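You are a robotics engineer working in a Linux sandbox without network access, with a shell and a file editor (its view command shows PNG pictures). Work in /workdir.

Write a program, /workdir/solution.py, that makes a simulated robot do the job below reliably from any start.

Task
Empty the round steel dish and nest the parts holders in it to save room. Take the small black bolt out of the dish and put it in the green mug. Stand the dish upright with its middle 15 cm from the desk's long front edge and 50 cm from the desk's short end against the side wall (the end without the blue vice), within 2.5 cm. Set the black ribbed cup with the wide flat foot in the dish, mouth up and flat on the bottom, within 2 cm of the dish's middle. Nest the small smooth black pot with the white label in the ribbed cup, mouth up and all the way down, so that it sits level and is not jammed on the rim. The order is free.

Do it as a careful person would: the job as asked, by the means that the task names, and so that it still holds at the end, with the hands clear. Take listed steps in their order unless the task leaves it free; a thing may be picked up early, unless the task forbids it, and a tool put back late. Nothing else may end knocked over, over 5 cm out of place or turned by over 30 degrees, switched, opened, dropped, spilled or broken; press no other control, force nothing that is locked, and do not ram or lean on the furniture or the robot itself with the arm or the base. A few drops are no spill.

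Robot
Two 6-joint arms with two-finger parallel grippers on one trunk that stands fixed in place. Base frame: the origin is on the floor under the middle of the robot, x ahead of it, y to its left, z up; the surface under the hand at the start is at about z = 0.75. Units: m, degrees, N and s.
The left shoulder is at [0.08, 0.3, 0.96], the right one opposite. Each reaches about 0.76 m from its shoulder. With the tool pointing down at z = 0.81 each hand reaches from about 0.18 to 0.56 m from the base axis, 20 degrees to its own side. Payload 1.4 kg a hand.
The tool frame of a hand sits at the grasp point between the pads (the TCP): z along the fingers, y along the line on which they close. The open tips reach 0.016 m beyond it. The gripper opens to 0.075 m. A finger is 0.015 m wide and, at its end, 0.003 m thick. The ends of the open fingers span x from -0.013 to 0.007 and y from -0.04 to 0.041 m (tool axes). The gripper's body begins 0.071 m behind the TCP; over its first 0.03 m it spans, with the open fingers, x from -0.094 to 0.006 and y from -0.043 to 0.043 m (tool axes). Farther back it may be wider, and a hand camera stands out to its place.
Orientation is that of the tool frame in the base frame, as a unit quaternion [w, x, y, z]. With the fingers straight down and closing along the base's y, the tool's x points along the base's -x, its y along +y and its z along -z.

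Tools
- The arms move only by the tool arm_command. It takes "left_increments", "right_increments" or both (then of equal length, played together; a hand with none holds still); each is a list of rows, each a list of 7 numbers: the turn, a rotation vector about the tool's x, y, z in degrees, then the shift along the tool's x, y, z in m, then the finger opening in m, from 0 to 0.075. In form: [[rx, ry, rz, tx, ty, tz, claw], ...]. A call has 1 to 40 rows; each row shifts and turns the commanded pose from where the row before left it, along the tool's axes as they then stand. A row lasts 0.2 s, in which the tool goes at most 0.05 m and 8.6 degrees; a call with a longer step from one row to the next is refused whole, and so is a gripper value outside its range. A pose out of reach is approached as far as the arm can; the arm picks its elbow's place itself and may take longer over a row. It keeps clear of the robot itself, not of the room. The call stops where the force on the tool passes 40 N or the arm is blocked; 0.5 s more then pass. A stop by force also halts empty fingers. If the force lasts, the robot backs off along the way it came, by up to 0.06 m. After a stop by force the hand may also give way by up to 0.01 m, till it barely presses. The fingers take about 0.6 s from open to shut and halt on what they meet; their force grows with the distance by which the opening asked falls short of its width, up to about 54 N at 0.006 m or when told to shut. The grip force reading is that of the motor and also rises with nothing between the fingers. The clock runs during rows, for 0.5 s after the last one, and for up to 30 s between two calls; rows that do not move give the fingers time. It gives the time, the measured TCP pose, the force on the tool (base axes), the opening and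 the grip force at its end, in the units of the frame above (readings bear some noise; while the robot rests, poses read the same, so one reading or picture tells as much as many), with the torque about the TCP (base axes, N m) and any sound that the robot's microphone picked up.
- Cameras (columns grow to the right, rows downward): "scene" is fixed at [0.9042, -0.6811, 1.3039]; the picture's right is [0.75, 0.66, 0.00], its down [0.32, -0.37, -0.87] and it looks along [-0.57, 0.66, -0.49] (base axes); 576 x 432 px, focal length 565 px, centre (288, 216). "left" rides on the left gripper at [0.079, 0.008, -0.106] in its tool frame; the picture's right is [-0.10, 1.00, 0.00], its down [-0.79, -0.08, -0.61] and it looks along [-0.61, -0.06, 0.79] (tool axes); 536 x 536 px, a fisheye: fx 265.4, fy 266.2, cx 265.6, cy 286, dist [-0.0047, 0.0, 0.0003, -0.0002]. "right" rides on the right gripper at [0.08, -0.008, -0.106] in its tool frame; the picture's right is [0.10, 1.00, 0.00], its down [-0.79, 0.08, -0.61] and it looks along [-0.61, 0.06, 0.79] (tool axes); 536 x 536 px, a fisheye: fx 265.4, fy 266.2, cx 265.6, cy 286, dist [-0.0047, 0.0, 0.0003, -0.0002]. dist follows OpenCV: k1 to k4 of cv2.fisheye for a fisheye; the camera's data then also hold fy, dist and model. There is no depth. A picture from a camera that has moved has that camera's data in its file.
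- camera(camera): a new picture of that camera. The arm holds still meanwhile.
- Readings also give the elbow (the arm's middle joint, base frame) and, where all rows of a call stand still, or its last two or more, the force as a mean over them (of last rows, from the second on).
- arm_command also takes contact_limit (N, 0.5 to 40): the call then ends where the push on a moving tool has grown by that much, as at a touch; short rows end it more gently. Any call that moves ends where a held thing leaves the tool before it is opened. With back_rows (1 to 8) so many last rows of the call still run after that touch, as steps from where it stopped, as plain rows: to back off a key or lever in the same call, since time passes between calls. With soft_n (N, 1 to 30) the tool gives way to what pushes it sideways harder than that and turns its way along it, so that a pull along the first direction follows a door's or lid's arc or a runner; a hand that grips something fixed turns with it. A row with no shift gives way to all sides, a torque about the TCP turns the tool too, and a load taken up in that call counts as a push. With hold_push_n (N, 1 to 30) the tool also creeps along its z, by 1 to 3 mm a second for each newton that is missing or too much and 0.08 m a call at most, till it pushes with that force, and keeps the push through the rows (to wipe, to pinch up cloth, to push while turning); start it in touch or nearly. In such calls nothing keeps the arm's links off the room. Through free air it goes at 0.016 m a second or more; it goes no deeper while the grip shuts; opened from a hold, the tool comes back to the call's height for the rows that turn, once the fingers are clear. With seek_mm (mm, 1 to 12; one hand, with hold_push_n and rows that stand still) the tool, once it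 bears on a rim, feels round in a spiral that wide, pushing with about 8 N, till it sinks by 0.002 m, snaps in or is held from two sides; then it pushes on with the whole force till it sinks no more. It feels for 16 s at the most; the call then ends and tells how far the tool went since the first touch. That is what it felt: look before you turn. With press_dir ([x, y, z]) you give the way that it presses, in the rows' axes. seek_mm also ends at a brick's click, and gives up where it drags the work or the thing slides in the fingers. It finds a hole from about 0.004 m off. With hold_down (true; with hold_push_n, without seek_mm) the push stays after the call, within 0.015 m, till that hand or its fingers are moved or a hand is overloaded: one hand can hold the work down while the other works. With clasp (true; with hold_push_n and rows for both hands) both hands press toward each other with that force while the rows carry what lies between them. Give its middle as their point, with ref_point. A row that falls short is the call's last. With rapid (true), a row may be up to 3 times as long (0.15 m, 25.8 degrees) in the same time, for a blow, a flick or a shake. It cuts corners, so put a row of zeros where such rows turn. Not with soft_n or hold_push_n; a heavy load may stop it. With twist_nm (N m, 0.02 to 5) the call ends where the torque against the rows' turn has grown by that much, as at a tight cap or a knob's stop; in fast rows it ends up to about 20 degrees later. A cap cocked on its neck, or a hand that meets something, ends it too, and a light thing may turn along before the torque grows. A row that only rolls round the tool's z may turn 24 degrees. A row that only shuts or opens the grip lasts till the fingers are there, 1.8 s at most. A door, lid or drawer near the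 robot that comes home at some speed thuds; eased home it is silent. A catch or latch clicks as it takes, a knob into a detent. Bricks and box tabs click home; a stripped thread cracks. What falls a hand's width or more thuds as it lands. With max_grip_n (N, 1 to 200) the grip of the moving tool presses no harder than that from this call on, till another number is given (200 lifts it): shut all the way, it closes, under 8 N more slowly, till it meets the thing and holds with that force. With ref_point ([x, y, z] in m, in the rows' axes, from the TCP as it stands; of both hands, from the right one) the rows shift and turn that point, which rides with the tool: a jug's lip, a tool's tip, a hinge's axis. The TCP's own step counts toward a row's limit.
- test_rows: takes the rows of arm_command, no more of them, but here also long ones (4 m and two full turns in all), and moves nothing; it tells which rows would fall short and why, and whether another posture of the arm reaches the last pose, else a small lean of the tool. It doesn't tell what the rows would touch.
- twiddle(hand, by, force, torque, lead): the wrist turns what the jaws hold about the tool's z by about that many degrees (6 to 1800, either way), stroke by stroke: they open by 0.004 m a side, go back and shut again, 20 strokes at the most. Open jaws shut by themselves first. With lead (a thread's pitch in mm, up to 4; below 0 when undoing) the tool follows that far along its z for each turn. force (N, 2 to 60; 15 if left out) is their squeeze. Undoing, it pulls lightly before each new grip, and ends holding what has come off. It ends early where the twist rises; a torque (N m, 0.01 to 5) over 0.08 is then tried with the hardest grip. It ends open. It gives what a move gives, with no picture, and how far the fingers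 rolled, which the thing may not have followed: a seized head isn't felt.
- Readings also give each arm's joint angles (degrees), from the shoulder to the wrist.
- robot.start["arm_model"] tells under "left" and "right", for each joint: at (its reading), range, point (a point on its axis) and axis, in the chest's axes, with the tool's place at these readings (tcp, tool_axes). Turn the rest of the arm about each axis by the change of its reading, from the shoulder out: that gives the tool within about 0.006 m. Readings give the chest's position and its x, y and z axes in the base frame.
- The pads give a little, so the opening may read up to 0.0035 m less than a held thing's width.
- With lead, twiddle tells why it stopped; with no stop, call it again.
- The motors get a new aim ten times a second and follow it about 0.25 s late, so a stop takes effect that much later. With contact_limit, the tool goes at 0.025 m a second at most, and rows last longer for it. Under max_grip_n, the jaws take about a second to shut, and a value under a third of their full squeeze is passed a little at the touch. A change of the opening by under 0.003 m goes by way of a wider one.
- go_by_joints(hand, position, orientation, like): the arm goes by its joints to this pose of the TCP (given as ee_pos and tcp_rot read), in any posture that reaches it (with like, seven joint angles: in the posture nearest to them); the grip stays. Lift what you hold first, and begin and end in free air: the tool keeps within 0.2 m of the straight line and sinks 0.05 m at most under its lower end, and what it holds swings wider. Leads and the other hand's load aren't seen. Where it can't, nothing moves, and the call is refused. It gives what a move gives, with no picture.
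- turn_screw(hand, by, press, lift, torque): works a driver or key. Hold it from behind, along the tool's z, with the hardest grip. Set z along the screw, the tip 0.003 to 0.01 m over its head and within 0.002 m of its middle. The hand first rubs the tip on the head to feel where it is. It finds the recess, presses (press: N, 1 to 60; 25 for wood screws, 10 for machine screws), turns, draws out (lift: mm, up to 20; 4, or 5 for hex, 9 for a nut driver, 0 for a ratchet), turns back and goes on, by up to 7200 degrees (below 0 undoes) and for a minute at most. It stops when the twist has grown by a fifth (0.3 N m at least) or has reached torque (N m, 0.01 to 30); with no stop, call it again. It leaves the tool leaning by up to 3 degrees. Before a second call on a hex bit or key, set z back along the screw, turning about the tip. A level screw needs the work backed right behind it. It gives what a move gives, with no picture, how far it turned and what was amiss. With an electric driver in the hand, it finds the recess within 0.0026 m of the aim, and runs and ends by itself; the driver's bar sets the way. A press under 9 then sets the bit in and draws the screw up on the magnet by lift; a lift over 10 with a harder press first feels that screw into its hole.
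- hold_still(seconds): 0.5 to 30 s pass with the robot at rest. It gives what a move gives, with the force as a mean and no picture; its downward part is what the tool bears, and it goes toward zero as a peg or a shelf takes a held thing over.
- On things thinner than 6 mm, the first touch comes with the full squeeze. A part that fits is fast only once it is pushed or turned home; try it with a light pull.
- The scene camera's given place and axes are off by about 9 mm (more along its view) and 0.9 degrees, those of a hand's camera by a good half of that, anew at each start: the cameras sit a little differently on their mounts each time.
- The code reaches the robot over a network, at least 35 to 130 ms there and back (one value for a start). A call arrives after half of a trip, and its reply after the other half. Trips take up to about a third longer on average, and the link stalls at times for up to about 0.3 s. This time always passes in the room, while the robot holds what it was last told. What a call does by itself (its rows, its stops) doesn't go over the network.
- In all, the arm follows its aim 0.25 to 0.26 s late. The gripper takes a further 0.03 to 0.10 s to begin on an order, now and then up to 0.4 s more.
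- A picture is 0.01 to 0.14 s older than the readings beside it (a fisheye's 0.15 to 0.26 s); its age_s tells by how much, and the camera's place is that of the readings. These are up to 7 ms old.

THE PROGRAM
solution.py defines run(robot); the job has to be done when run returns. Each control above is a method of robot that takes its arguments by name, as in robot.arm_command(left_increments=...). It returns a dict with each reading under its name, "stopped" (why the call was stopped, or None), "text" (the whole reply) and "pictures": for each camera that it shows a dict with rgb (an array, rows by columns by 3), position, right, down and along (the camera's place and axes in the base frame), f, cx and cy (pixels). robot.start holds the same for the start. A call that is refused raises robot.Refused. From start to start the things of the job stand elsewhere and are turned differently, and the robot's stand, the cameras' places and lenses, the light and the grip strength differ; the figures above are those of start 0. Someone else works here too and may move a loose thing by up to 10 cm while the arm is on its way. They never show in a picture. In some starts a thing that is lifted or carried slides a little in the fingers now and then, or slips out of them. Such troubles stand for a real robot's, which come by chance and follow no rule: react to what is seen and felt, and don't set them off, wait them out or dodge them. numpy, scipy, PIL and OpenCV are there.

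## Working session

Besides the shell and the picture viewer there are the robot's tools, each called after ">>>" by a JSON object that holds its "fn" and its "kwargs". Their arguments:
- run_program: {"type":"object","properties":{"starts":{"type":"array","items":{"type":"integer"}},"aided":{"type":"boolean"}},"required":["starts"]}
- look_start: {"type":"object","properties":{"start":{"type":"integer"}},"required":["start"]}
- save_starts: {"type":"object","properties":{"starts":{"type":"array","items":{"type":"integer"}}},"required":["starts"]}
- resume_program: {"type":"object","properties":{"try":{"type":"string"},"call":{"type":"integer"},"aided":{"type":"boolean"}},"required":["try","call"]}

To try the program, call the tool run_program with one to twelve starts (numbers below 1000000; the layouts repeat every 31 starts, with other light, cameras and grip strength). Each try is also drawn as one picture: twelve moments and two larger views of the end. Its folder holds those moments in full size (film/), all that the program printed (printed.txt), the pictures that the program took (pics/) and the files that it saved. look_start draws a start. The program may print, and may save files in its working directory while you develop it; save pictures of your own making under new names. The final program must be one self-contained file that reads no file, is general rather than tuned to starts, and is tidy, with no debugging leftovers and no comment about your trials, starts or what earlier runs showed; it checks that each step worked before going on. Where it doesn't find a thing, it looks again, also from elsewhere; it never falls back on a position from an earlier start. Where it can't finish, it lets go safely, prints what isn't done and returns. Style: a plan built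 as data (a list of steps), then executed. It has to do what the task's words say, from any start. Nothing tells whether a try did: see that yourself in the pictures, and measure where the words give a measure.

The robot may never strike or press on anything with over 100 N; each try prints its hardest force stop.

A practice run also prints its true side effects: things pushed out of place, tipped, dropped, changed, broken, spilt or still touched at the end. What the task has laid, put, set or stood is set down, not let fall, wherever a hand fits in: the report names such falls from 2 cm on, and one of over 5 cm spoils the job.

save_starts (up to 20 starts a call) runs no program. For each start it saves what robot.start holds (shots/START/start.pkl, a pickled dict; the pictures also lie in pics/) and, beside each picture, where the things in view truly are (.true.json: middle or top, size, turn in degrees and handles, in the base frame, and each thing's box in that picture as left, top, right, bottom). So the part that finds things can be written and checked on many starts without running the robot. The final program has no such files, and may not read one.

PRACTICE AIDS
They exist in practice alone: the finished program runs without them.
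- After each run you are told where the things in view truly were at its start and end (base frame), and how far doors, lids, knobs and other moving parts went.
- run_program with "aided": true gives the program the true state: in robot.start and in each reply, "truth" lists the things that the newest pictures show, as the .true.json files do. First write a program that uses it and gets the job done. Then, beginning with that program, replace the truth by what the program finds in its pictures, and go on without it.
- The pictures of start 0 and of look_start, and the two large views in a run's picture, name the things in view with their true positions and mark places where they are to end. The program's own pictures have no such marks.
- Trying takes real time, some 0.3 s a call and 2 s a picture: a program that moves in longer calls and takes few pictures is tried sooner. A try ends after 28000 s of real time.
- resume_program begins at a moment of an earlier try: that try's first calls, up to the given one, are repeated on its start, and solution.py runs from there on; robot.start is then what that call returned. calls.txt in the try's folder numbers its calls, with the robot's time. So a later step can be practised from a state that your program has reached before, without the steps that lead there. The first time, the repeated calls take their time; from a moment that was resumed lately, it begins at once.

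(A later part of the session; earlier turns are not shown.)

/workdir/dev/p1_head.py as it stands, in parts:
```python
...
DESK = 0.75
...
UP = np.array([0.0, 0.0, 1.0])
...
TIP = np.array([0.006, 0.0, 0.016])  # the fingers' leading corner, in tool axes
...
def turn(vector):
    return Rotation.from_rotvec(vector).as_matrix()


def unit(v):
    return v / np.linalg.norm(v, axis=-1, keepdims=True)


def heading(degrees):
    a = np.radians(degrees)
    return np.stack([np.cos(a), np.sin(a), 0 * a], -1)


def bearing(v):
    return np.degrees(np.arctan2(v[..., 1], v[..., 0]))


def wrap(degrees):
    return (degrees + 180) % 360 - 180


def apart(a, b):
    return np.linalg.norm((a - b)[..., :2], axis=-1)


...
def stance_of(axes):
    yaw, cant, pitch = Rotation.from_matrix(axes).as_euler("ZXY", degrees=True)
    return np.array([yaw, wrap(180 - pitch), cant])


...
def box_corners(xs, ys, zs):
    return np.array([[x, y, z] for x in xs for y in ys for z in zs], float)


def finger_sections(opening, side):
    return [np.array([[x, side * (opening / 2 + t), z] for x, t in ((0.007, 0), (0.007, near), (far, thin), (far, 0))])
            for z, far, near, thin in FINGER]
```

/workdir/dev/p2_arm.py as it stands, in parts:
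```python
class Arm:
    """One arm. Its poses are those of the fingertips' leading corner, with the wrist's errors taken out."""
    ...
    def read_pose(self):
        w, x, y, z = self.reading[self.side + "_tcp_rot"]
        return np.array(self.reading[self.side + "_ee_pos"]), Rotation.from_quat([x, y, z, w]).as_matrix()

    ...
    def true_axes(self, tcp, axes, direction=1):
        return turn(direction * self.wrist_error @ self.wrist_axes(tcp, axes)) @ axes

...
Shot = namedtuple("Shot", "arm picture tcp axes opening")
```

View /workdir/dev/m2.png

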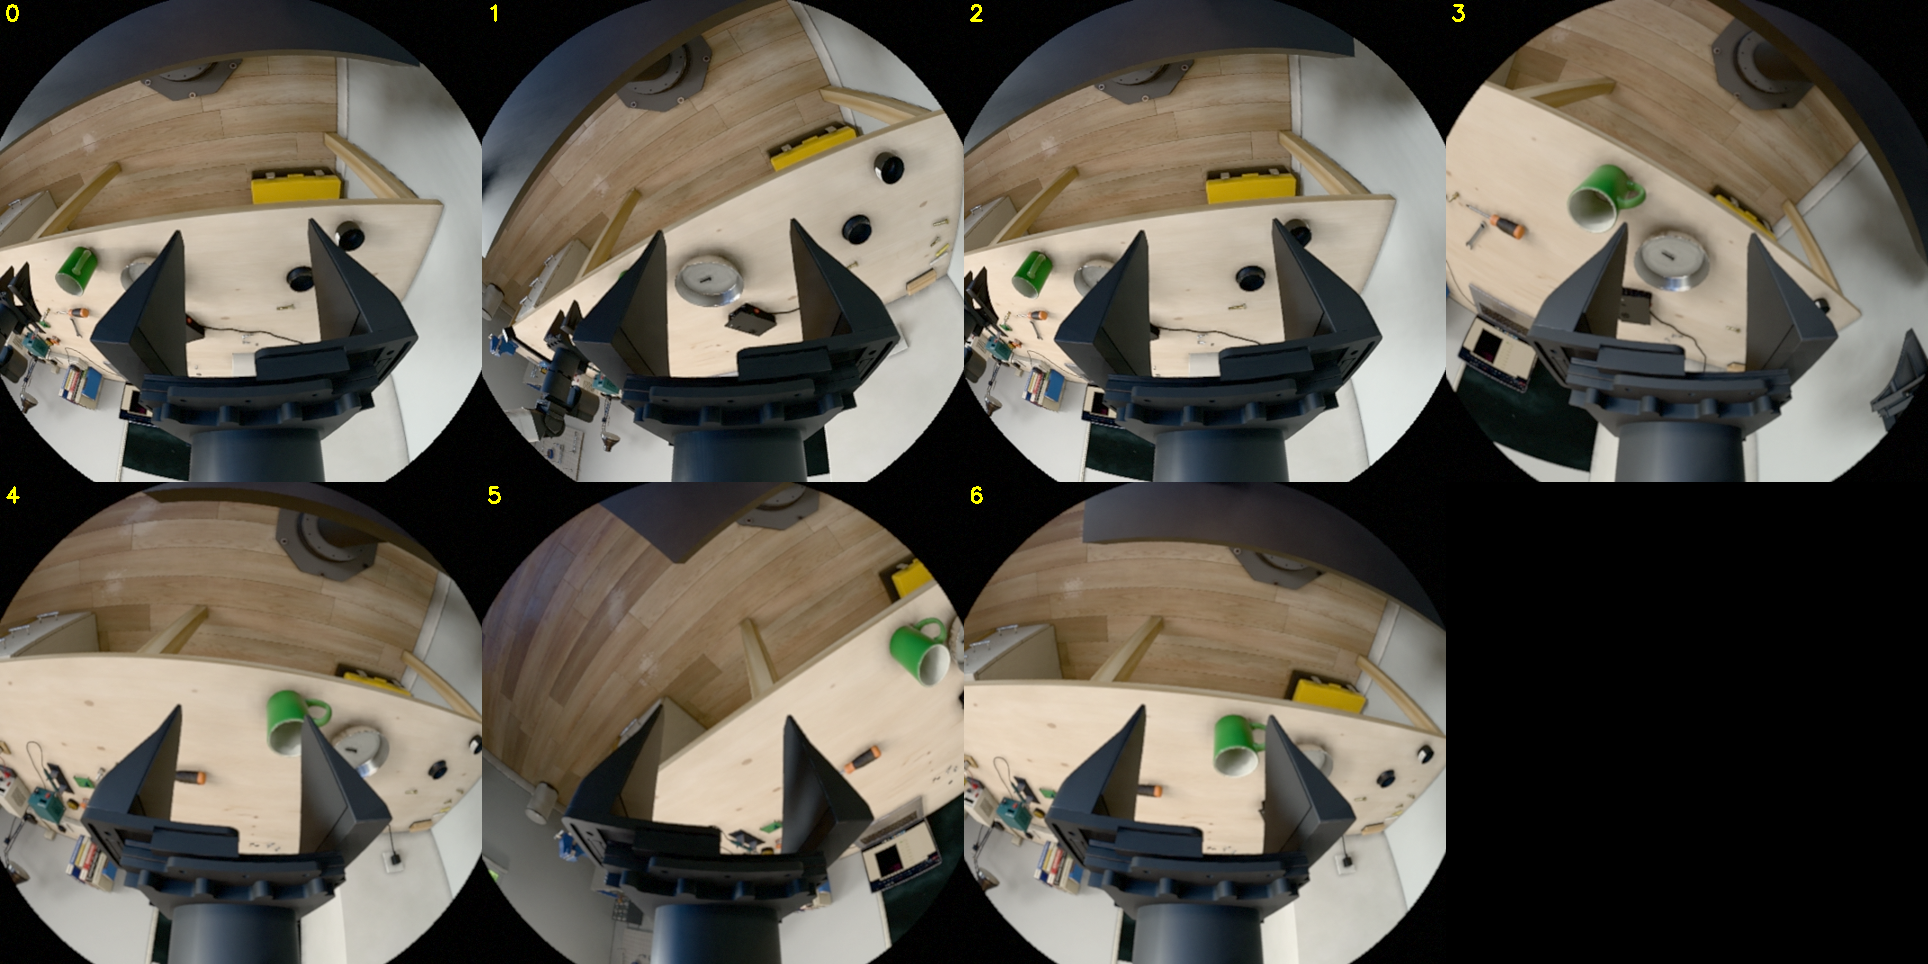

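View /workdir/dev/m1.png

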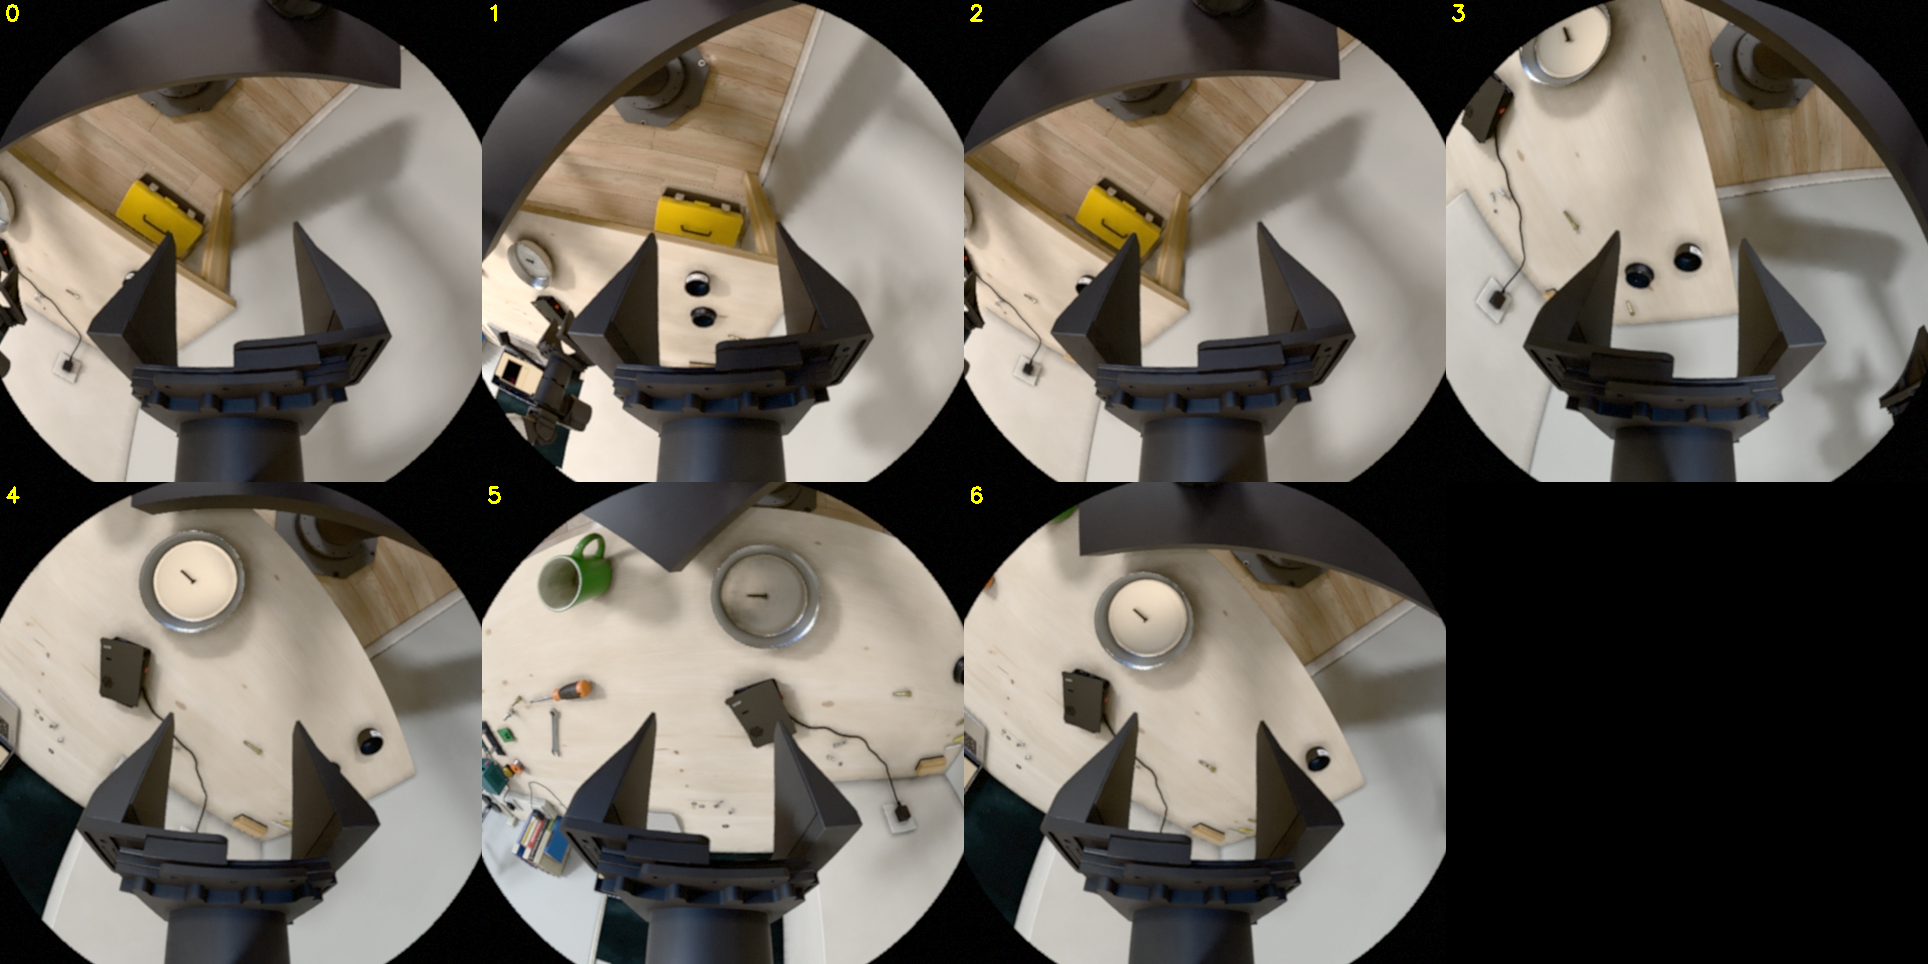

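```bash
cd /workdir && cat > dev/p3_vision.py <<'EOF'
# A round thing: its outer radius and height, the least slope of grey that counts as an edge, and its
# circular edges (radius, height, where the edge shows, +1 if it is brighter outside, 0 if either way).
Shape = namedtuple("Shape", "radius height contrast rings")
SHAPES = {
    "mug": Shape(0.040, 0.095, 4, [(0.0375, 0.095, "outline", 1), (0.0357, 0.0076, "outline", 1)]),
    "dish": Shape(0.075, 0.042, 3, [(0.0735, 0.042, "whole", 0), (0.060, 0.013, "inside", 0)]),
    "cup": Shape(0.036, 0.024, 8, [(0.0286, 0.024, "outline", 1), (0.0348, 0.0037, "outline", 1)]),
    "pot": Shape(0.028, 0.035, 8, [(0.0274, 0.035, "whole", 1), (0.0242, 0.0055, "outline", 1)]),
}
Fit = namedtuple("Fit", "foot quality seen")


def sample(image, uv):
    flat = uv.astype(np.float32).reshape(uv.shape[0], -1, 2)
    out = cv2.remap(image, flat[..., 0], flat[..., 1], cv2.INTER_LINEAR)
    return out.reshape(uv.shape[:-1] + image.shape[2:])


def fisheye(picture, rays):
    """The pixels of rays that are given in the camera's axes."""
    r = np.hypot(rays[..., 0], rays[..., 1]) + 1e-12
    angle = np.arctan2(r, rays[..., 2])
    scale = angle * np.polyval([*picture["dist"][::-1], 1], angle * angle) / r
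    return np.stack([picture["cx"] + picture["f"] * scale * rays[..., 0],
                     picture["cy"] + picture["fy"] * scale * rays[..., 1]], -1)


def circle(radius, z=0.0, count=24):
    return radius * heading(np.arange(count) * 360 / count) + UP * z


def square(reach, cell):
    line = np.arange(-round(reach / cell), round(reach / cell) + 1) * cell
    x, y = np.meshgrid(line, line)
    return np.stack([x, y, 0 * x], -1)


class View:
    """A hand camera's picture, placed in the room, with the hand itself masked."""

    def __init__(self, shot):
        self.shot, arm = shot, shot.arm
        self.tool = arm.true_axes(shot.tcp, shot.axes)
        self.place, self.axes = shot.tcp + self.tool @ arm.camera_place, self.tool @ arm.camera_axes
        self.rgb = shot.picture["rgb"].astype(np.float32)
        self.grey = cv2.GaussianBlur(self.rgb.mean(2), (0, 0), 0.6)
        red, green, blue = np.moveaxis(cv2.GaussianBlur(self.rgb, (0, 0), 1.0), 2, 0)
        self.not_green = 150 * (np.maximum(red, blue) - green) / (green + 15)
        self.warmth = 100 * (red - blue) / (red + blue + 15)
        v, u = np.indices(self.grey.shape)
        self.mask = np.zeros_like(self.grey)
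        self.mask[5:-5, 5:-5] = (np.hypot(u - shot.picture["cx"], v - shot.picture["cy"]) < 1.06 * shot.picture["f"])[5:-5, 5:-5]
        parts = [box_corners((0.007, -0.094), (-0.05, 0.05), (-0.056, -0.095)),
                 box_corners((-0.012, -0.075), (-0.033, 0.033), (-0.09, -0.2))]
        for side in (-1, 1):
            sections = finger_sections(shot.opening, side)
            parts += [np.vstack(pair) for pair in zip(sections, sections[1:])]
        for part in parts:
            self.hide(shot.tcp + ((part[:, None] + part) / 2).reshape(-1, 3) @ self.tool.T)

    def project(self, points):
        return fisheye(self.shot.picture, (points - self.place) @ self.axes)

    def hide(self, points):
        outline = cv2.convexHull(self.project(points).round().astype(np.int32))
        cv2.fillConvexPoly(self.mask, outline, 0)
        cv2.polylines(self.mask, [outline], True, 0, 5)

    def image_for(self, name):
        return self.not_green if name == "mug" else self.grey

    def ring_peaks(self, name, around, reach, count):
        """The places near a point where the picture best shows a thing's circles."""
        shape, cell = SHAPES[name], 0.002
        grid = around + square(reach + shape.radius, cell)
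        votes = 0
        for radius, z, _, sign in shape.rings:
            uv = self.project(grid + UP * z)
            dy, dx = np.gradient(cv2.GaussianBlur(sample(self.image_for(name), uv), (0, 0), 1.0))
            slope = (dx + 1j * dy) / np.sqrt(dx ** 2 + dy ** 2 + shape.contrast ** 2 / 4) * (sample(self.mask, uv) > 0.99)
            offset = square(radius + 0.005, cell) @ [1, 1j, 0]
            ring = np.exp(-0.5 * ((abs(offset) - radius) / 0.002) ** 2)
            power = 1 if sign else 2
            votes = votes + fftconvolve(slope ** power, ring / ring.sum() * np.exp(-1j * power * np.angle(-offset)), "same").real
        votes[apart(grid, around) > reach] = 0
        peaks = (votes == cv2.dilate(votes, np.ones((15, 15)))) & (votes > 0.2)
        return grid[peaks][np.argsort(-votes[peaks])[:count]]

    def ring_points(self, rings, foot, axes):
        """The points of a thing's circles that should show, with their pixels, normals and signs."""
        eye = (self.place - foot) @ axes

        def radius_at(points, z):
            return apart(eye + (points - eye) * (z - eye[2]) / (points[:, 2:] - eye[2]), 0)

        points, signs = [], []
        for ring in rings:
            radius, z, shows, sign = ring
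            p = circle(radius, z, 72)
            for other in rings:
                if other != ring and shows == "outline":
                    p = p[radius_at(p, other[1]) > other[0]]
            if shows == "inside":
                p = p[radius_at(p, rings[0][1]) < rings[0][0] - 0.003]
            points.append(p)
            signs += [sign] * len(p)
        points = np.vstack(points)
        uv = self.project(foot + points @ axes.T)
        along = unit(self.project(foot + (points + 0.01 * np.cross(UP, points)) @ axes.T) - uv)
        free = sample(self.mask, uv) > 0.99
        return points[free] @ axes.T, uv[free], along[free, ::-1] * [-1, 1], np.array(signs)[free], free.mean()

    def fit_round(self, name, foot, axes=np.eye(3), height_doubt=0.008):
        """Draws a thing's circles onto the picture's edges, starting from a guess of its foot."""
        shape, guess = SHAPES[name], foot
        for reach in (7, 5, 3, 2, 2):
            points, uv, normal, signs, seen = self.ring_points(shape.rings, foot, axes)
            if len(points) < 12:
                return Fit(foot, 0.0, 0.0)
            shift, strength = edges_near(self.image_for(name), uv, normal, signs, reach)
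            weight = strength ** 2 / (strength ** 2 + shape.contrast ** 2)
            jacobian = np.stack([((self.project(foot + points + 1e-4 * e) - uv) * normal).sum(1) / 1e-4 for e in np.eye(3)], 1)
            prior, step = np.diag([100, 100, height_doubt ** -2]), np.zeros(3)
            for scale in (reach, reach / 2, reach / 3, reach / 3):
                weighted = jacobian.T * weight / (1 + ((shift - jacobian @ step) / scale) ** 2) ** 2 / 8
                step = np.linalg.solve(weighted @ jacobian + prior, weighted @ shift + prior @ (guess - foot))
            foot = foot + step
        slack = 0.5 + 0.1 / np.linalg.norm(foot - self.place)
        return Fit(foot, np.mean(weight * np.exp(-0.5 * ((shift - jacobian @ step) / slack) ** 2)), seen)


def edges_near(image, uv, normal, signs, reach):
    """How far along each normal the strongest near edge lies, in pixels, and how strong it is."""
    steps = np.arange(-reach - 1, reach + 1.01, 0.5)
    line = sample(image, uv[:, None] + steps[:, None] * normal[:, None])
    slope, steps = line[:, 2:] - line[:, :-2], steps[1:-1]
    slope = np.where(signs[:, None] == 0, abs(slope), signs[:, None] * slope)
    best = (slope * np.exp(-0.5 * (steps / reach) ** 2))[:, 1:-1].argmax(1) + 1
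    before, peak, after = (slope[np.arange(len(best)), best + d] for d in (-1, 0, 1))
    return steps[best] + 0.25 * np.clip((before - after) / np.minimum(before - 2 * peak + after, -1e-6), -2, 2), np.maximum(peak, 0)


EOF
cat > dev/p4_survey.py <<'EOF'
def calibrate_mount(arm, shots):
    """Puts the hand's camera where it must sit for the open fingertips to show as they do."""
    picture = shots[0].picture
    brightest = np.max([shot.picture["rgb"].mean(2) for shot in shots], 0).astype(np.float32)
    corners = TIP + np.array([[0, -0.0385, 0], [0, 0.0385, 0]])

    def pixels(place):
        return fisheye(picture, (corners - place) @ arm.camera_axes)

    found = []
    for (u, v), inward in zip(pixels(arm.camera_place).astype(int), (0.25, -0.25)):
        patch = cv2.resize(brightest[v - 45:v + 50, u - 45:u + 45], None, fx=4, fy=4, interpolation=cv2.INTER_CUBIC)
        _, labels = cv2.connectedComponents((patch < np.percentile(patch, [3, 75]).mean()).astype(np.uint8))
        y, x = np.nonzero(labels == np.bincount(labels[-1], labels[-1] > 0).argmax())
        point = inward * x - y > np.max(inward * x - y) - 2
        found.append(np.array([x[point].mean(), y[point].mean()]) / 4 + [u - 45.375, v - 45.375])
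    fit = least_squares(lambda place: (pixels(place) - found).ravel(), arm.camera_place)
    if abs(fit.fun).max() < 3 and np.linalg.norm(fit.x - arm.camera_place) < 0.025:
        arm.camera_place = fit.x


def straight_lines(view):
    """For each straight edge in a picture: the normal of its plane of sight (camera axes) and its angular length."""
    half, focal = 550, 280
    rays = square(half, 1) + UP * focal
    flat = sample(255 * (view.rgb.mean(2) / 255) ** 0.7, fisheye(view.shot.picture, rays)).astype(np.uint8)
    ends = cv2.createLineSegmentDetector(cv2.LSD_REFINE_STD, 0.7, 0.6, 1.0).detect(flat)[0].reshape(-1, 2, 2)
    ends = unit(np.dstack([ends - half, np.full(ends.shape[:2], focal)]))
    normals = np.cross(ends[:, 0], ends[:, 1])
    lengths = np.linalg.norm(normals, axis=1)
    free = sample(cv2.erode(view.mask, np.ones((11, 11))), fisheye(view.shot.picture, ends.sum(1))) > 0.99
    keep = free & (lengths > 0.05)
    return unit(normals[keep]), lengths[keep]


def calibrate_wrist(arm, shots):
    """Sets the wrist's errors so that the room's edges run level or upright; returns the room's turn, mod 90."""
    lines = [straight_lines(View(shot)) for shot in shots]
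    doubt = np.concatenate([0.0012 / lengths + 0.006 for _, lengths in lines])

    def misses(x):
        arm.wrist_error = x[:3]
        normals = np.vstack([n @ (arm.true_axes(s.tcp, s.axes) @ arm.camera_axes).T for s, (n, _) in zip(shots, lines)])
        return np.r_[abs(normals @ turn(UP * x[3])).min(1) / doubt, x[:3] / [0.1, 0.1, 0.01]]

    x = min((np.array([0, 0, 0, a]) for a in np.radians(np.arange(0, 90, 2))), key=lambda x: np.log1p(misses(x) ** 2 / 4).sum())
    for scale in (3, 1.5, 0.8):
        x = least_squares(misses, x, loss="cauchy", f_scale=scale).x
    arm.wrist_error = x[:3]
    return np.degrees(x[3])


EOF
cat > dev/build.sh <<'EOF'
#!/bin/bash
cd /workdir/dev; cat p[1-9]_*.py > sol.py
EOF
chmod +x dev/build.sh; dev/build.sh
cat > dev/h.py <<'EOF'
import sys,pickle,json,glob,time; sys.path.insert(0,'/workdir/dev')
from sol import *
np.set_printoptions(precision=1,suppress=True,linewidth=220)
NAMES={'mug':'mug','steel parts dish':'dish','ribbed end cap':'cup','small black pot':'pot','short five-millimetre bolt':'bolt','desk front strip':'strip','black controller box':'box'}
def truth(n):
    T={}
    for f in glob.glob(f'/workdir/shots/{n%31}/pics/*.true.json')+glob.glob(f'/workdir/shots/{n%31+31}/pics/*.true.json'):
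        for t in json.load(open(f))['things']:
            if t['name'] in NAMES: T[NAMES[t['name']]]=t
    P={k:np.array([*t['centre'][:2],t['foot_top_z'][0]]) for k,t in T.items() if 'centre' in t}
    if 'mug' in T:
        h=np.array(T['mug']['handles'][0])-P['mug']; h[2]=0; P['mug']=P['mug']-0.019*unit(h); P['handle']=unit(h)
    a=T['dish']['yaw']+90; P['inward']=heading(a); P['goal']=P['dish']+0.01*heading(a)+0.18*heading(a+90); P['boltyaw']=T['bolt']['yaw'] if 'bolt' in T else None
    return P
class Fake:
    def __init__(s,start): s.start=start
def load(f):
    st,log=pickle.load(open(f,'rb')); R=Fake(st); arms={h:Arm(R,h) for h in('left','right')}; shots=[]
    for h,c,r in log:
        if h=='scene': continue
        a=arms[h]; a.reading=r; shots.append(Shot(a,r['pictures'][h],*a.read_pose(),a.width))
    return st,arms,shots
EOF
cat > dev/t1.py <<'EOF'
from h import *
for n in (3,4,6,8,10,20):
    st,arms,shots=load(f'runs/008_start{n}/log.pkl'); T=truth(n); t0=time.time()
    for h,a in arms.items():
        S=[s for s in shots if s.arm is a]; c0=a.camera_place.copy(); calibrate_mount(a,S); y=calibrate_wrist(a,S)
        e=wrap((y-bearing(T['inward']))*4)/4; a.wrist_error[2]+=np.radians(e)
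        print(n,h,(a.camera_place-c0)*1000,np.degrees(a.wrist_error),'%.1f'%y,'%.1fs'%(time.time()-t0))
    for i,s in enumerate(shots):
        v=View(s); out=''
        for name in SHAPES:
            ctr=v.place*[1,1,0]+UP*DESK+0.12*heading(stance_of(v.tool)[0])
            F=[v.fit_round(name,p) for p in v.ring_peaks(name,ctr,0.45,4)]
            good=[f for f in F if name in T and apart(f.foot,T[name])<0.035]; bad=[f for f in F if not any(f is g for g in good) and f.seen>0.5]
            g=max(good,key=lambda f:f.quality) if good else None
            out+=(f"{name} "+(f"{(g.foot-T[name])*1000} q{g.quality:.2f} s{g.seen:.1f}" if g else '-')+f" /{max([f.quality for f in bad],default=0):.2f}").ljust(48)
        print('  ',i,out)
    print('%.1fs'%(time.time()-t0))
EOF
python3 dev/t1.py
```

```text
3 left [-6.4 -3.9  5.2] [-3.4  0.1  1.1] 1.1 1.8s
3 right [-3.8 -2.5  1.6] [-3.5  1.6 -1.6] 88.4 3.8s
   0 mug [-8.  14.5 -3.1] q0.34 s1.0 /0.18           dish - /0.31                                    cup [-4.9  4.7 -0.1] q0.93 s0.7 /0.65           pot [-3.8  4.8  1. ] q0.69 s0.6 /0.60           
   1 mug - /0.17                                     dish [-2.  11.6  2.1] q0.69 s1.0 /0.33          cup [1.  7.1 1.4] q0.93 s1.0 /0.65              pot [1.7 6.  2. ] q0.72 s1.0 /0.53              
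   2 mug [-1.5 23.7 -2.9] q0.31 s1.0 /0.17           dish [-16.4  26.7   0.2] q0.45 s0.3 /0.35       cup [-6.  12.  -1.3] q0.93 s1.0 /0.34           pot - /0.54                                     
   3 mug [-4.  -4.2  2.5] q0.35 s0.9 /0.19           dish [-5.4 -7.3  3.5] q0.68 s1.0 /0.29          cup - /0.40                                     pot - /0.28                                     
   4 mug [-4.5 -2.2  1.3] q0.41 s0.8 /0.20           dish [-8.1 -0.9  0.5] q0.49 s0.5 /0.28          cup - /0.36                                     pot - /0.27                                     
   5 mug [3.3 2.2 1.9] q0.28 s1.0 /0.18              dish - /0.24                                    cup - /0.32                                     pot - /0.30                                     
   6 mug [-5.9  0.4  3.6] q0.31 s1.0 /0.12           dish - /0.35                                    cup - /0.39                                     pot - /0.26                                     
10.3s
4 left [0. 0. 0.] [-0.1 -0.1 -2.2] 42.8 1.5s
4 right [2.8 3.  2. ] [-3.4  3.3  2.6] 47.6 3.7s
   0 mug - /0.13                                     dish - /0.27                                    cup - /0.23                                     pot - /0.23                                     
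   1 mug - /0.17                                     dish - /0.24                                    cup [ 4.2 -9.   0.1] q0.90 s0.6 /0.60           pot [ 1.  -7.3  0.2] q0.74 s1.0 /0.16           
   2 mug - /0.12                                     dish - /0.24                                    cup - /0.21                                     pot - /0.18                                     
   3 mug - /0.22                                     dish [ 6.2 -0.8 -0.3] q0.56 s0.5 /0.22          cup [ 5.6 -4.6 -0.9] q0.91 s1.0 /0.53           pot [ 4.9 -4.7 -1.3] q0.72 s1.0 /0.55           
   4 mug - /0.11                                     dish [2.6 3.5 3.9] q0.57 s1.0 /0.27             cup - /0.56                                     pot [ 3.4 -1.9 -2. ] q0.69 s1.0 /0.19           
   5 mug [9.1 4.3 0. ] q0.31 s1.0 /0.15              dish [5.2 1.8 2.9] q0.70 s1.0 /0.30             cup - /0.21                                     pot - /0.25                                     
   6 mug - /0.13                                     dish [1.5 4.7 5.2] q0.66 s1.0 /0.28             cup - /0.62                                     pot [ 2.6  0.1 -0.7] q0.65 s0.8 /0.11           
9.4s
6 left [-5.2 -1.  -4.1] [-2.3 -2.9  3.4] 3.4 1.0s
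6 right [ 1.3 -2.7  3.6] [ 0.1 -3.1  2.6] 2.6 2.9s
   0 mug - /0.17                                     dish [-9.4  9.9 -0.6] q0.71 s0.8 /0.30          cup [-7.8  2.5  2.3] q0.92 s1.0 /0.55           pot [-9.3  2.   0.7] q0.72 s1.0 /0.35           
   1 mug - /0.23                                     dish - /0.22                                    cup [-1.5  6.   3. ] q0.93 s1.0 /0.54           pot [-2.9  5.2  1.7] q0.81 s1.0 /0.47           
   2 mug - /0.18                                     dish [ 2.1 20.6 -0.7] q0.77 s0.8 /0.31          cup [-3.6  9.3  1.1] q0.93 s1.0 /0.51           pot [-5.2 11.3  0.5] q0.72 s1.0 /0.33           
   3 mug [-3.5  8.4  1.5] q0.37 s1.0 /0.12           dish [-1.1  4.8  1.7] q0.64 s0.9 /0.22          cup [ 0.4 10.5  0.7] q0.91 s1.0 /0.42           pot - /0.56                                     
   4 mug [-5.  -4.5  0.7] q0.33 s1.0 /0.24           dish [-3.  -4.3  3.6] q0.69 s0.8 /0.25          cup - /0.37                                     pot - /0.31                                     
   5 mug [-7.5 -7.6  2. ] q0.27 s1.0 /0.20           dish [-4.7 -7.   0.3] q0.67 s0.8 /0.21          cup - /0.41                                     pot - /0.23                                     
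   6 mug [-2.5  1.   1.8] q0.28 s1.0 /0.19           dish [-5.6 -0.5  4.3] q0.54 s0.7 /0.25          cup - /0.40                                     pot - /0.28                                     
8.7s
8 left [ 5.5 -2.6 -1.6] [-3.4 -0.3  2.4] 2.4 1.5s
8 right [ 4.7 -0.7  4.3] [-1.8 -1.4 -1.2] 88.8 3.2s
   0 mug - /0.17                                     dish [-3.3 13.5 -0.5] q0.74 s0.9 /0.18          cup [-2.2  8.3  2.4] q0.92 s1.0 /0.47           pot [-2.1  6.4  3.9] q0.74 s1.0 /0.29           
   1 mug - /0.31                                     dish [-7.9 31.2  0.4] q0.41 s0.6 /0.27          cup [0.2 8.6 5.1] q0.90 s1.0 /0.49              pot [0.9 7.  5.6] q0.76 s1.0 /0.34              
   2 mug - /0.22                                     dish [-4.9 11.6 -1.8] q0.73 s1.0 /0.25          cup [-5.7  6.7  2.1] q0.91 s1.0 /0.49           pot [-5.4  4.5  3. ] q0.71 s1.0 /0.30           
   3 mug [-7.1  1.4  3.8] q0.35 s1.0 /0.25           dish [-1.1 -0.8  2. ] q0.73 s1.0 /0.37          cup [-0.9 -2.4  2.6] q0.92 s1.0 /0.39           pot - /0.55                                     
   4 mug [-4.4 -1.4  3.3] q0.27 s1.0 /0.28           dish [-0.7 -1.6  4. ] q0.76 s0.9 /0.23          cup - /0.45                                     pot - /0.26                                     
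   5 mug [-3.7 -3.3  2. ] q0.26 s1.0 /0.25           dish [ 1.8 -1.5  0.4] q0.65 s0.5 /0.30          cup - /0.26                                     pot - /0.25                                     
   6 mug [-5.7 -0.2  2.6] q0.29 s1.0 /0.19           dish [-23.3 -18.6  -0.8] q0.29 s0.7 /0.32       cup - /0.40                                     pot - /0.28                                     
7.7s
10 left [ 5.8 -0.2 -1.6] [-1.5 -1.2 -0.1] 44.9 1.1s
10 right [ 3.5  0.2 -7.1] [ 1.5  1.9 -3.4] 41.6 2.3s
   0 mug - /0.14                                     dish - /0.29                                    cup - /0.54                                     pot [-1.6 -4.5  4.5] q0.66 s1.0 /0.17           
   1 mug - /0.18                                     dish - /0.29                                    cup - /0.18                                     pot - /0.19                                     
   2 mug - /0.13                                     dish - /0.28                                    cup - /0.58                                     pot [-1.6 -2.4  3.8] q0.69 s1.0 /0.19           
   3 mug - /0.19                                     dish [-1.2  7.2 -0.5] q0.55 s0.6 /0.33          cup - /0.47                                     pot [-7.4  4.6  0.3] q0.71 s1.0 /0.18           
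   4 mug - /0.24                                     dish [-1.5  5.9  4.8] q0.60 s1.0 /0.29          cup [-3.1 -0.2  0.5] q0.92 s1.0 /0.19           pot - /0.41                                     
   5 mug [ 6.6 -4.  -0.4] q0.32 s1.0 /0.15           dish [ 0.1 -3.6  5.5] q0.63 s1.0 /0.31          cup [-0.6 -8.8  0.6] q0.93 s1.0 /0.62           pot [-0.8 -9.8  1.3] q0.76 s1.0 /0.54           
   6 mug - /0.14                                     dish [-3.7  8.3  4.3] q0.64 s1.0 /0.19          cup [-5.1  3.2 -0.2] q0.92 s1.0 /0.21           pot - /0.50                                     
6.6s
20 left [ 3.2 -2.2 -2.7] [-2.5  1.5 -1.9] 88.1 0.8s
20 right [ 0.9 -1.3 -1.5] [ 0.8 -1.3  3. ] 3.1 1.8s
   0 mug - /0.16                                     dish [-1.7  6.8 -0.1] q0.70 s0.5 /0.18          cup - /0.28                                     pot - /0.17                                     
   1 mug - /0.21                                     dish [-0.1  6.6  1.8] q0.61 s0.7 /0.29          cup [1.2 2.3 2.3] q0.89 s1.0 /0.47              pot [2.1 2.4 1.9] q0.68 s1.0 /0.44              
   2 mug - /0.15                                     dish [-2.7  9.4  0.8] q0.69 s0.5 /0.19          cup - /0.51                                     pot - /0.16                                     
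   3 mug [-5.1 12.8  2.8] q0.30 s1.0 /0.17           dish [-1.3  6.5  1.5] q0.67 s0.8 /0.35          cup - /0.40                                     pot - /0.28                                     
   4 mug [-5.4  1.8  3.4] q0.29 s0.8 /0.16           dish [-9.3 -1.6  0.4] q0.45 s0.5 /0.32          cup - /0.47                                     pot - /0.34                                     
   5 mug [-10.1  -6.9   3.7] q0.30 s1.0 /0.13        dish [ -9.7 -13.2   0.4] q0.48 s0.5 /0.27       cup - /0.36                                     pot - /0.24                                     
   6 mug - /0.15                                     dish - /0.39                                    cup - /0.35                                     pot - /0.23                                     
6.3s
```

```bash
cd /workdir && cat >> dev/h.py <<'EOF'
def overlay(v,name,foot,half,size=380,img=None,axes=np.eye(3),g=0.6):
    sh=SHAPES[name]; u=v.project(foot+UP*sh.height/2); k=size/(2*half)
    M=np.array([[k,0,size/2-k*u[0]],[0,k,size/2-k*u[1]]])
    src=(255*(v.rgb[:,:,::-1]/255)**g).astype('u1') if img is None else cv2.cvtColor(img.clip(0,255).astype('u1'),cv2.COLOR_GRAY2BGR)
    im=cv2.warpAffine(src,M,(size,size),flags=cv2.INTER_CUBIC)
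    m=cv2.warpAffine(v.mask,M,(size,size)); im[m<.5]=im[m<.5]*0.8+np.array([0,0,40])
    for q in v.ring_points(sh.rings,foot,axes)[1]@M[:,:2].T+M[:,2]: cv2.circle(im,(int(round(q[0])),int(round(q[1]))),1,(0,0,255) if name=='mug' else (0,255,0),-1)
    return im
def montage(ims,cols,f='dev/m1.png'):
    ims=list(ims)
    while len(ims)%cols: ims.append(ims[0]*0)
    cv2.imwrite(f,np.vstack([np.hstack(ims[i:i+cols]) for i in range(0,len(ims),cols)]))
def quick(f,n):
    st,arms,shots=load(f); T=truth(n)
    for h,a in arms.items():
        S=[s for s in shots if s.arm is a and s.opening>0.07]; calibrate_mount(a,S); y=calibrate_wrist(a,S[:6])
        a.wrist_error[2]+=np.radians(wrap((y-bearing(T['inward']))*4)/4)
    return arms,shots,T
EOF
cat > dev/t2.py <<'EOF'
from h import *
ims=[];im2=[]
for n,i in ((3,3),(4,5),(6,3),(8,5),(20,3)):
    arms,shots,T=quick(f'runs/008_start{n}/log.pkl',n); v=View(shots[i]); f=v.fit_round('mug',v.ring_peaks('mug',T['mug'],0.05,1)[0])
    ims.append(overlay(v,'mug',f.foot,60)); im2.append(overlay(v,'mug',f.foot,60,img=v.not_green*1.5+150))
    if n==4:
        b=np.max([s.picture['rgb'].mean(2) for s in shots[:3]],0); x=cv2.cvtColor(cv2.resize(b[180:370,170:360].astype('u1'),(380,380)),8)
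montage(ims+im2+[x],5)
EOF
python3 dev/t2.py
```

```text
(no output)
```

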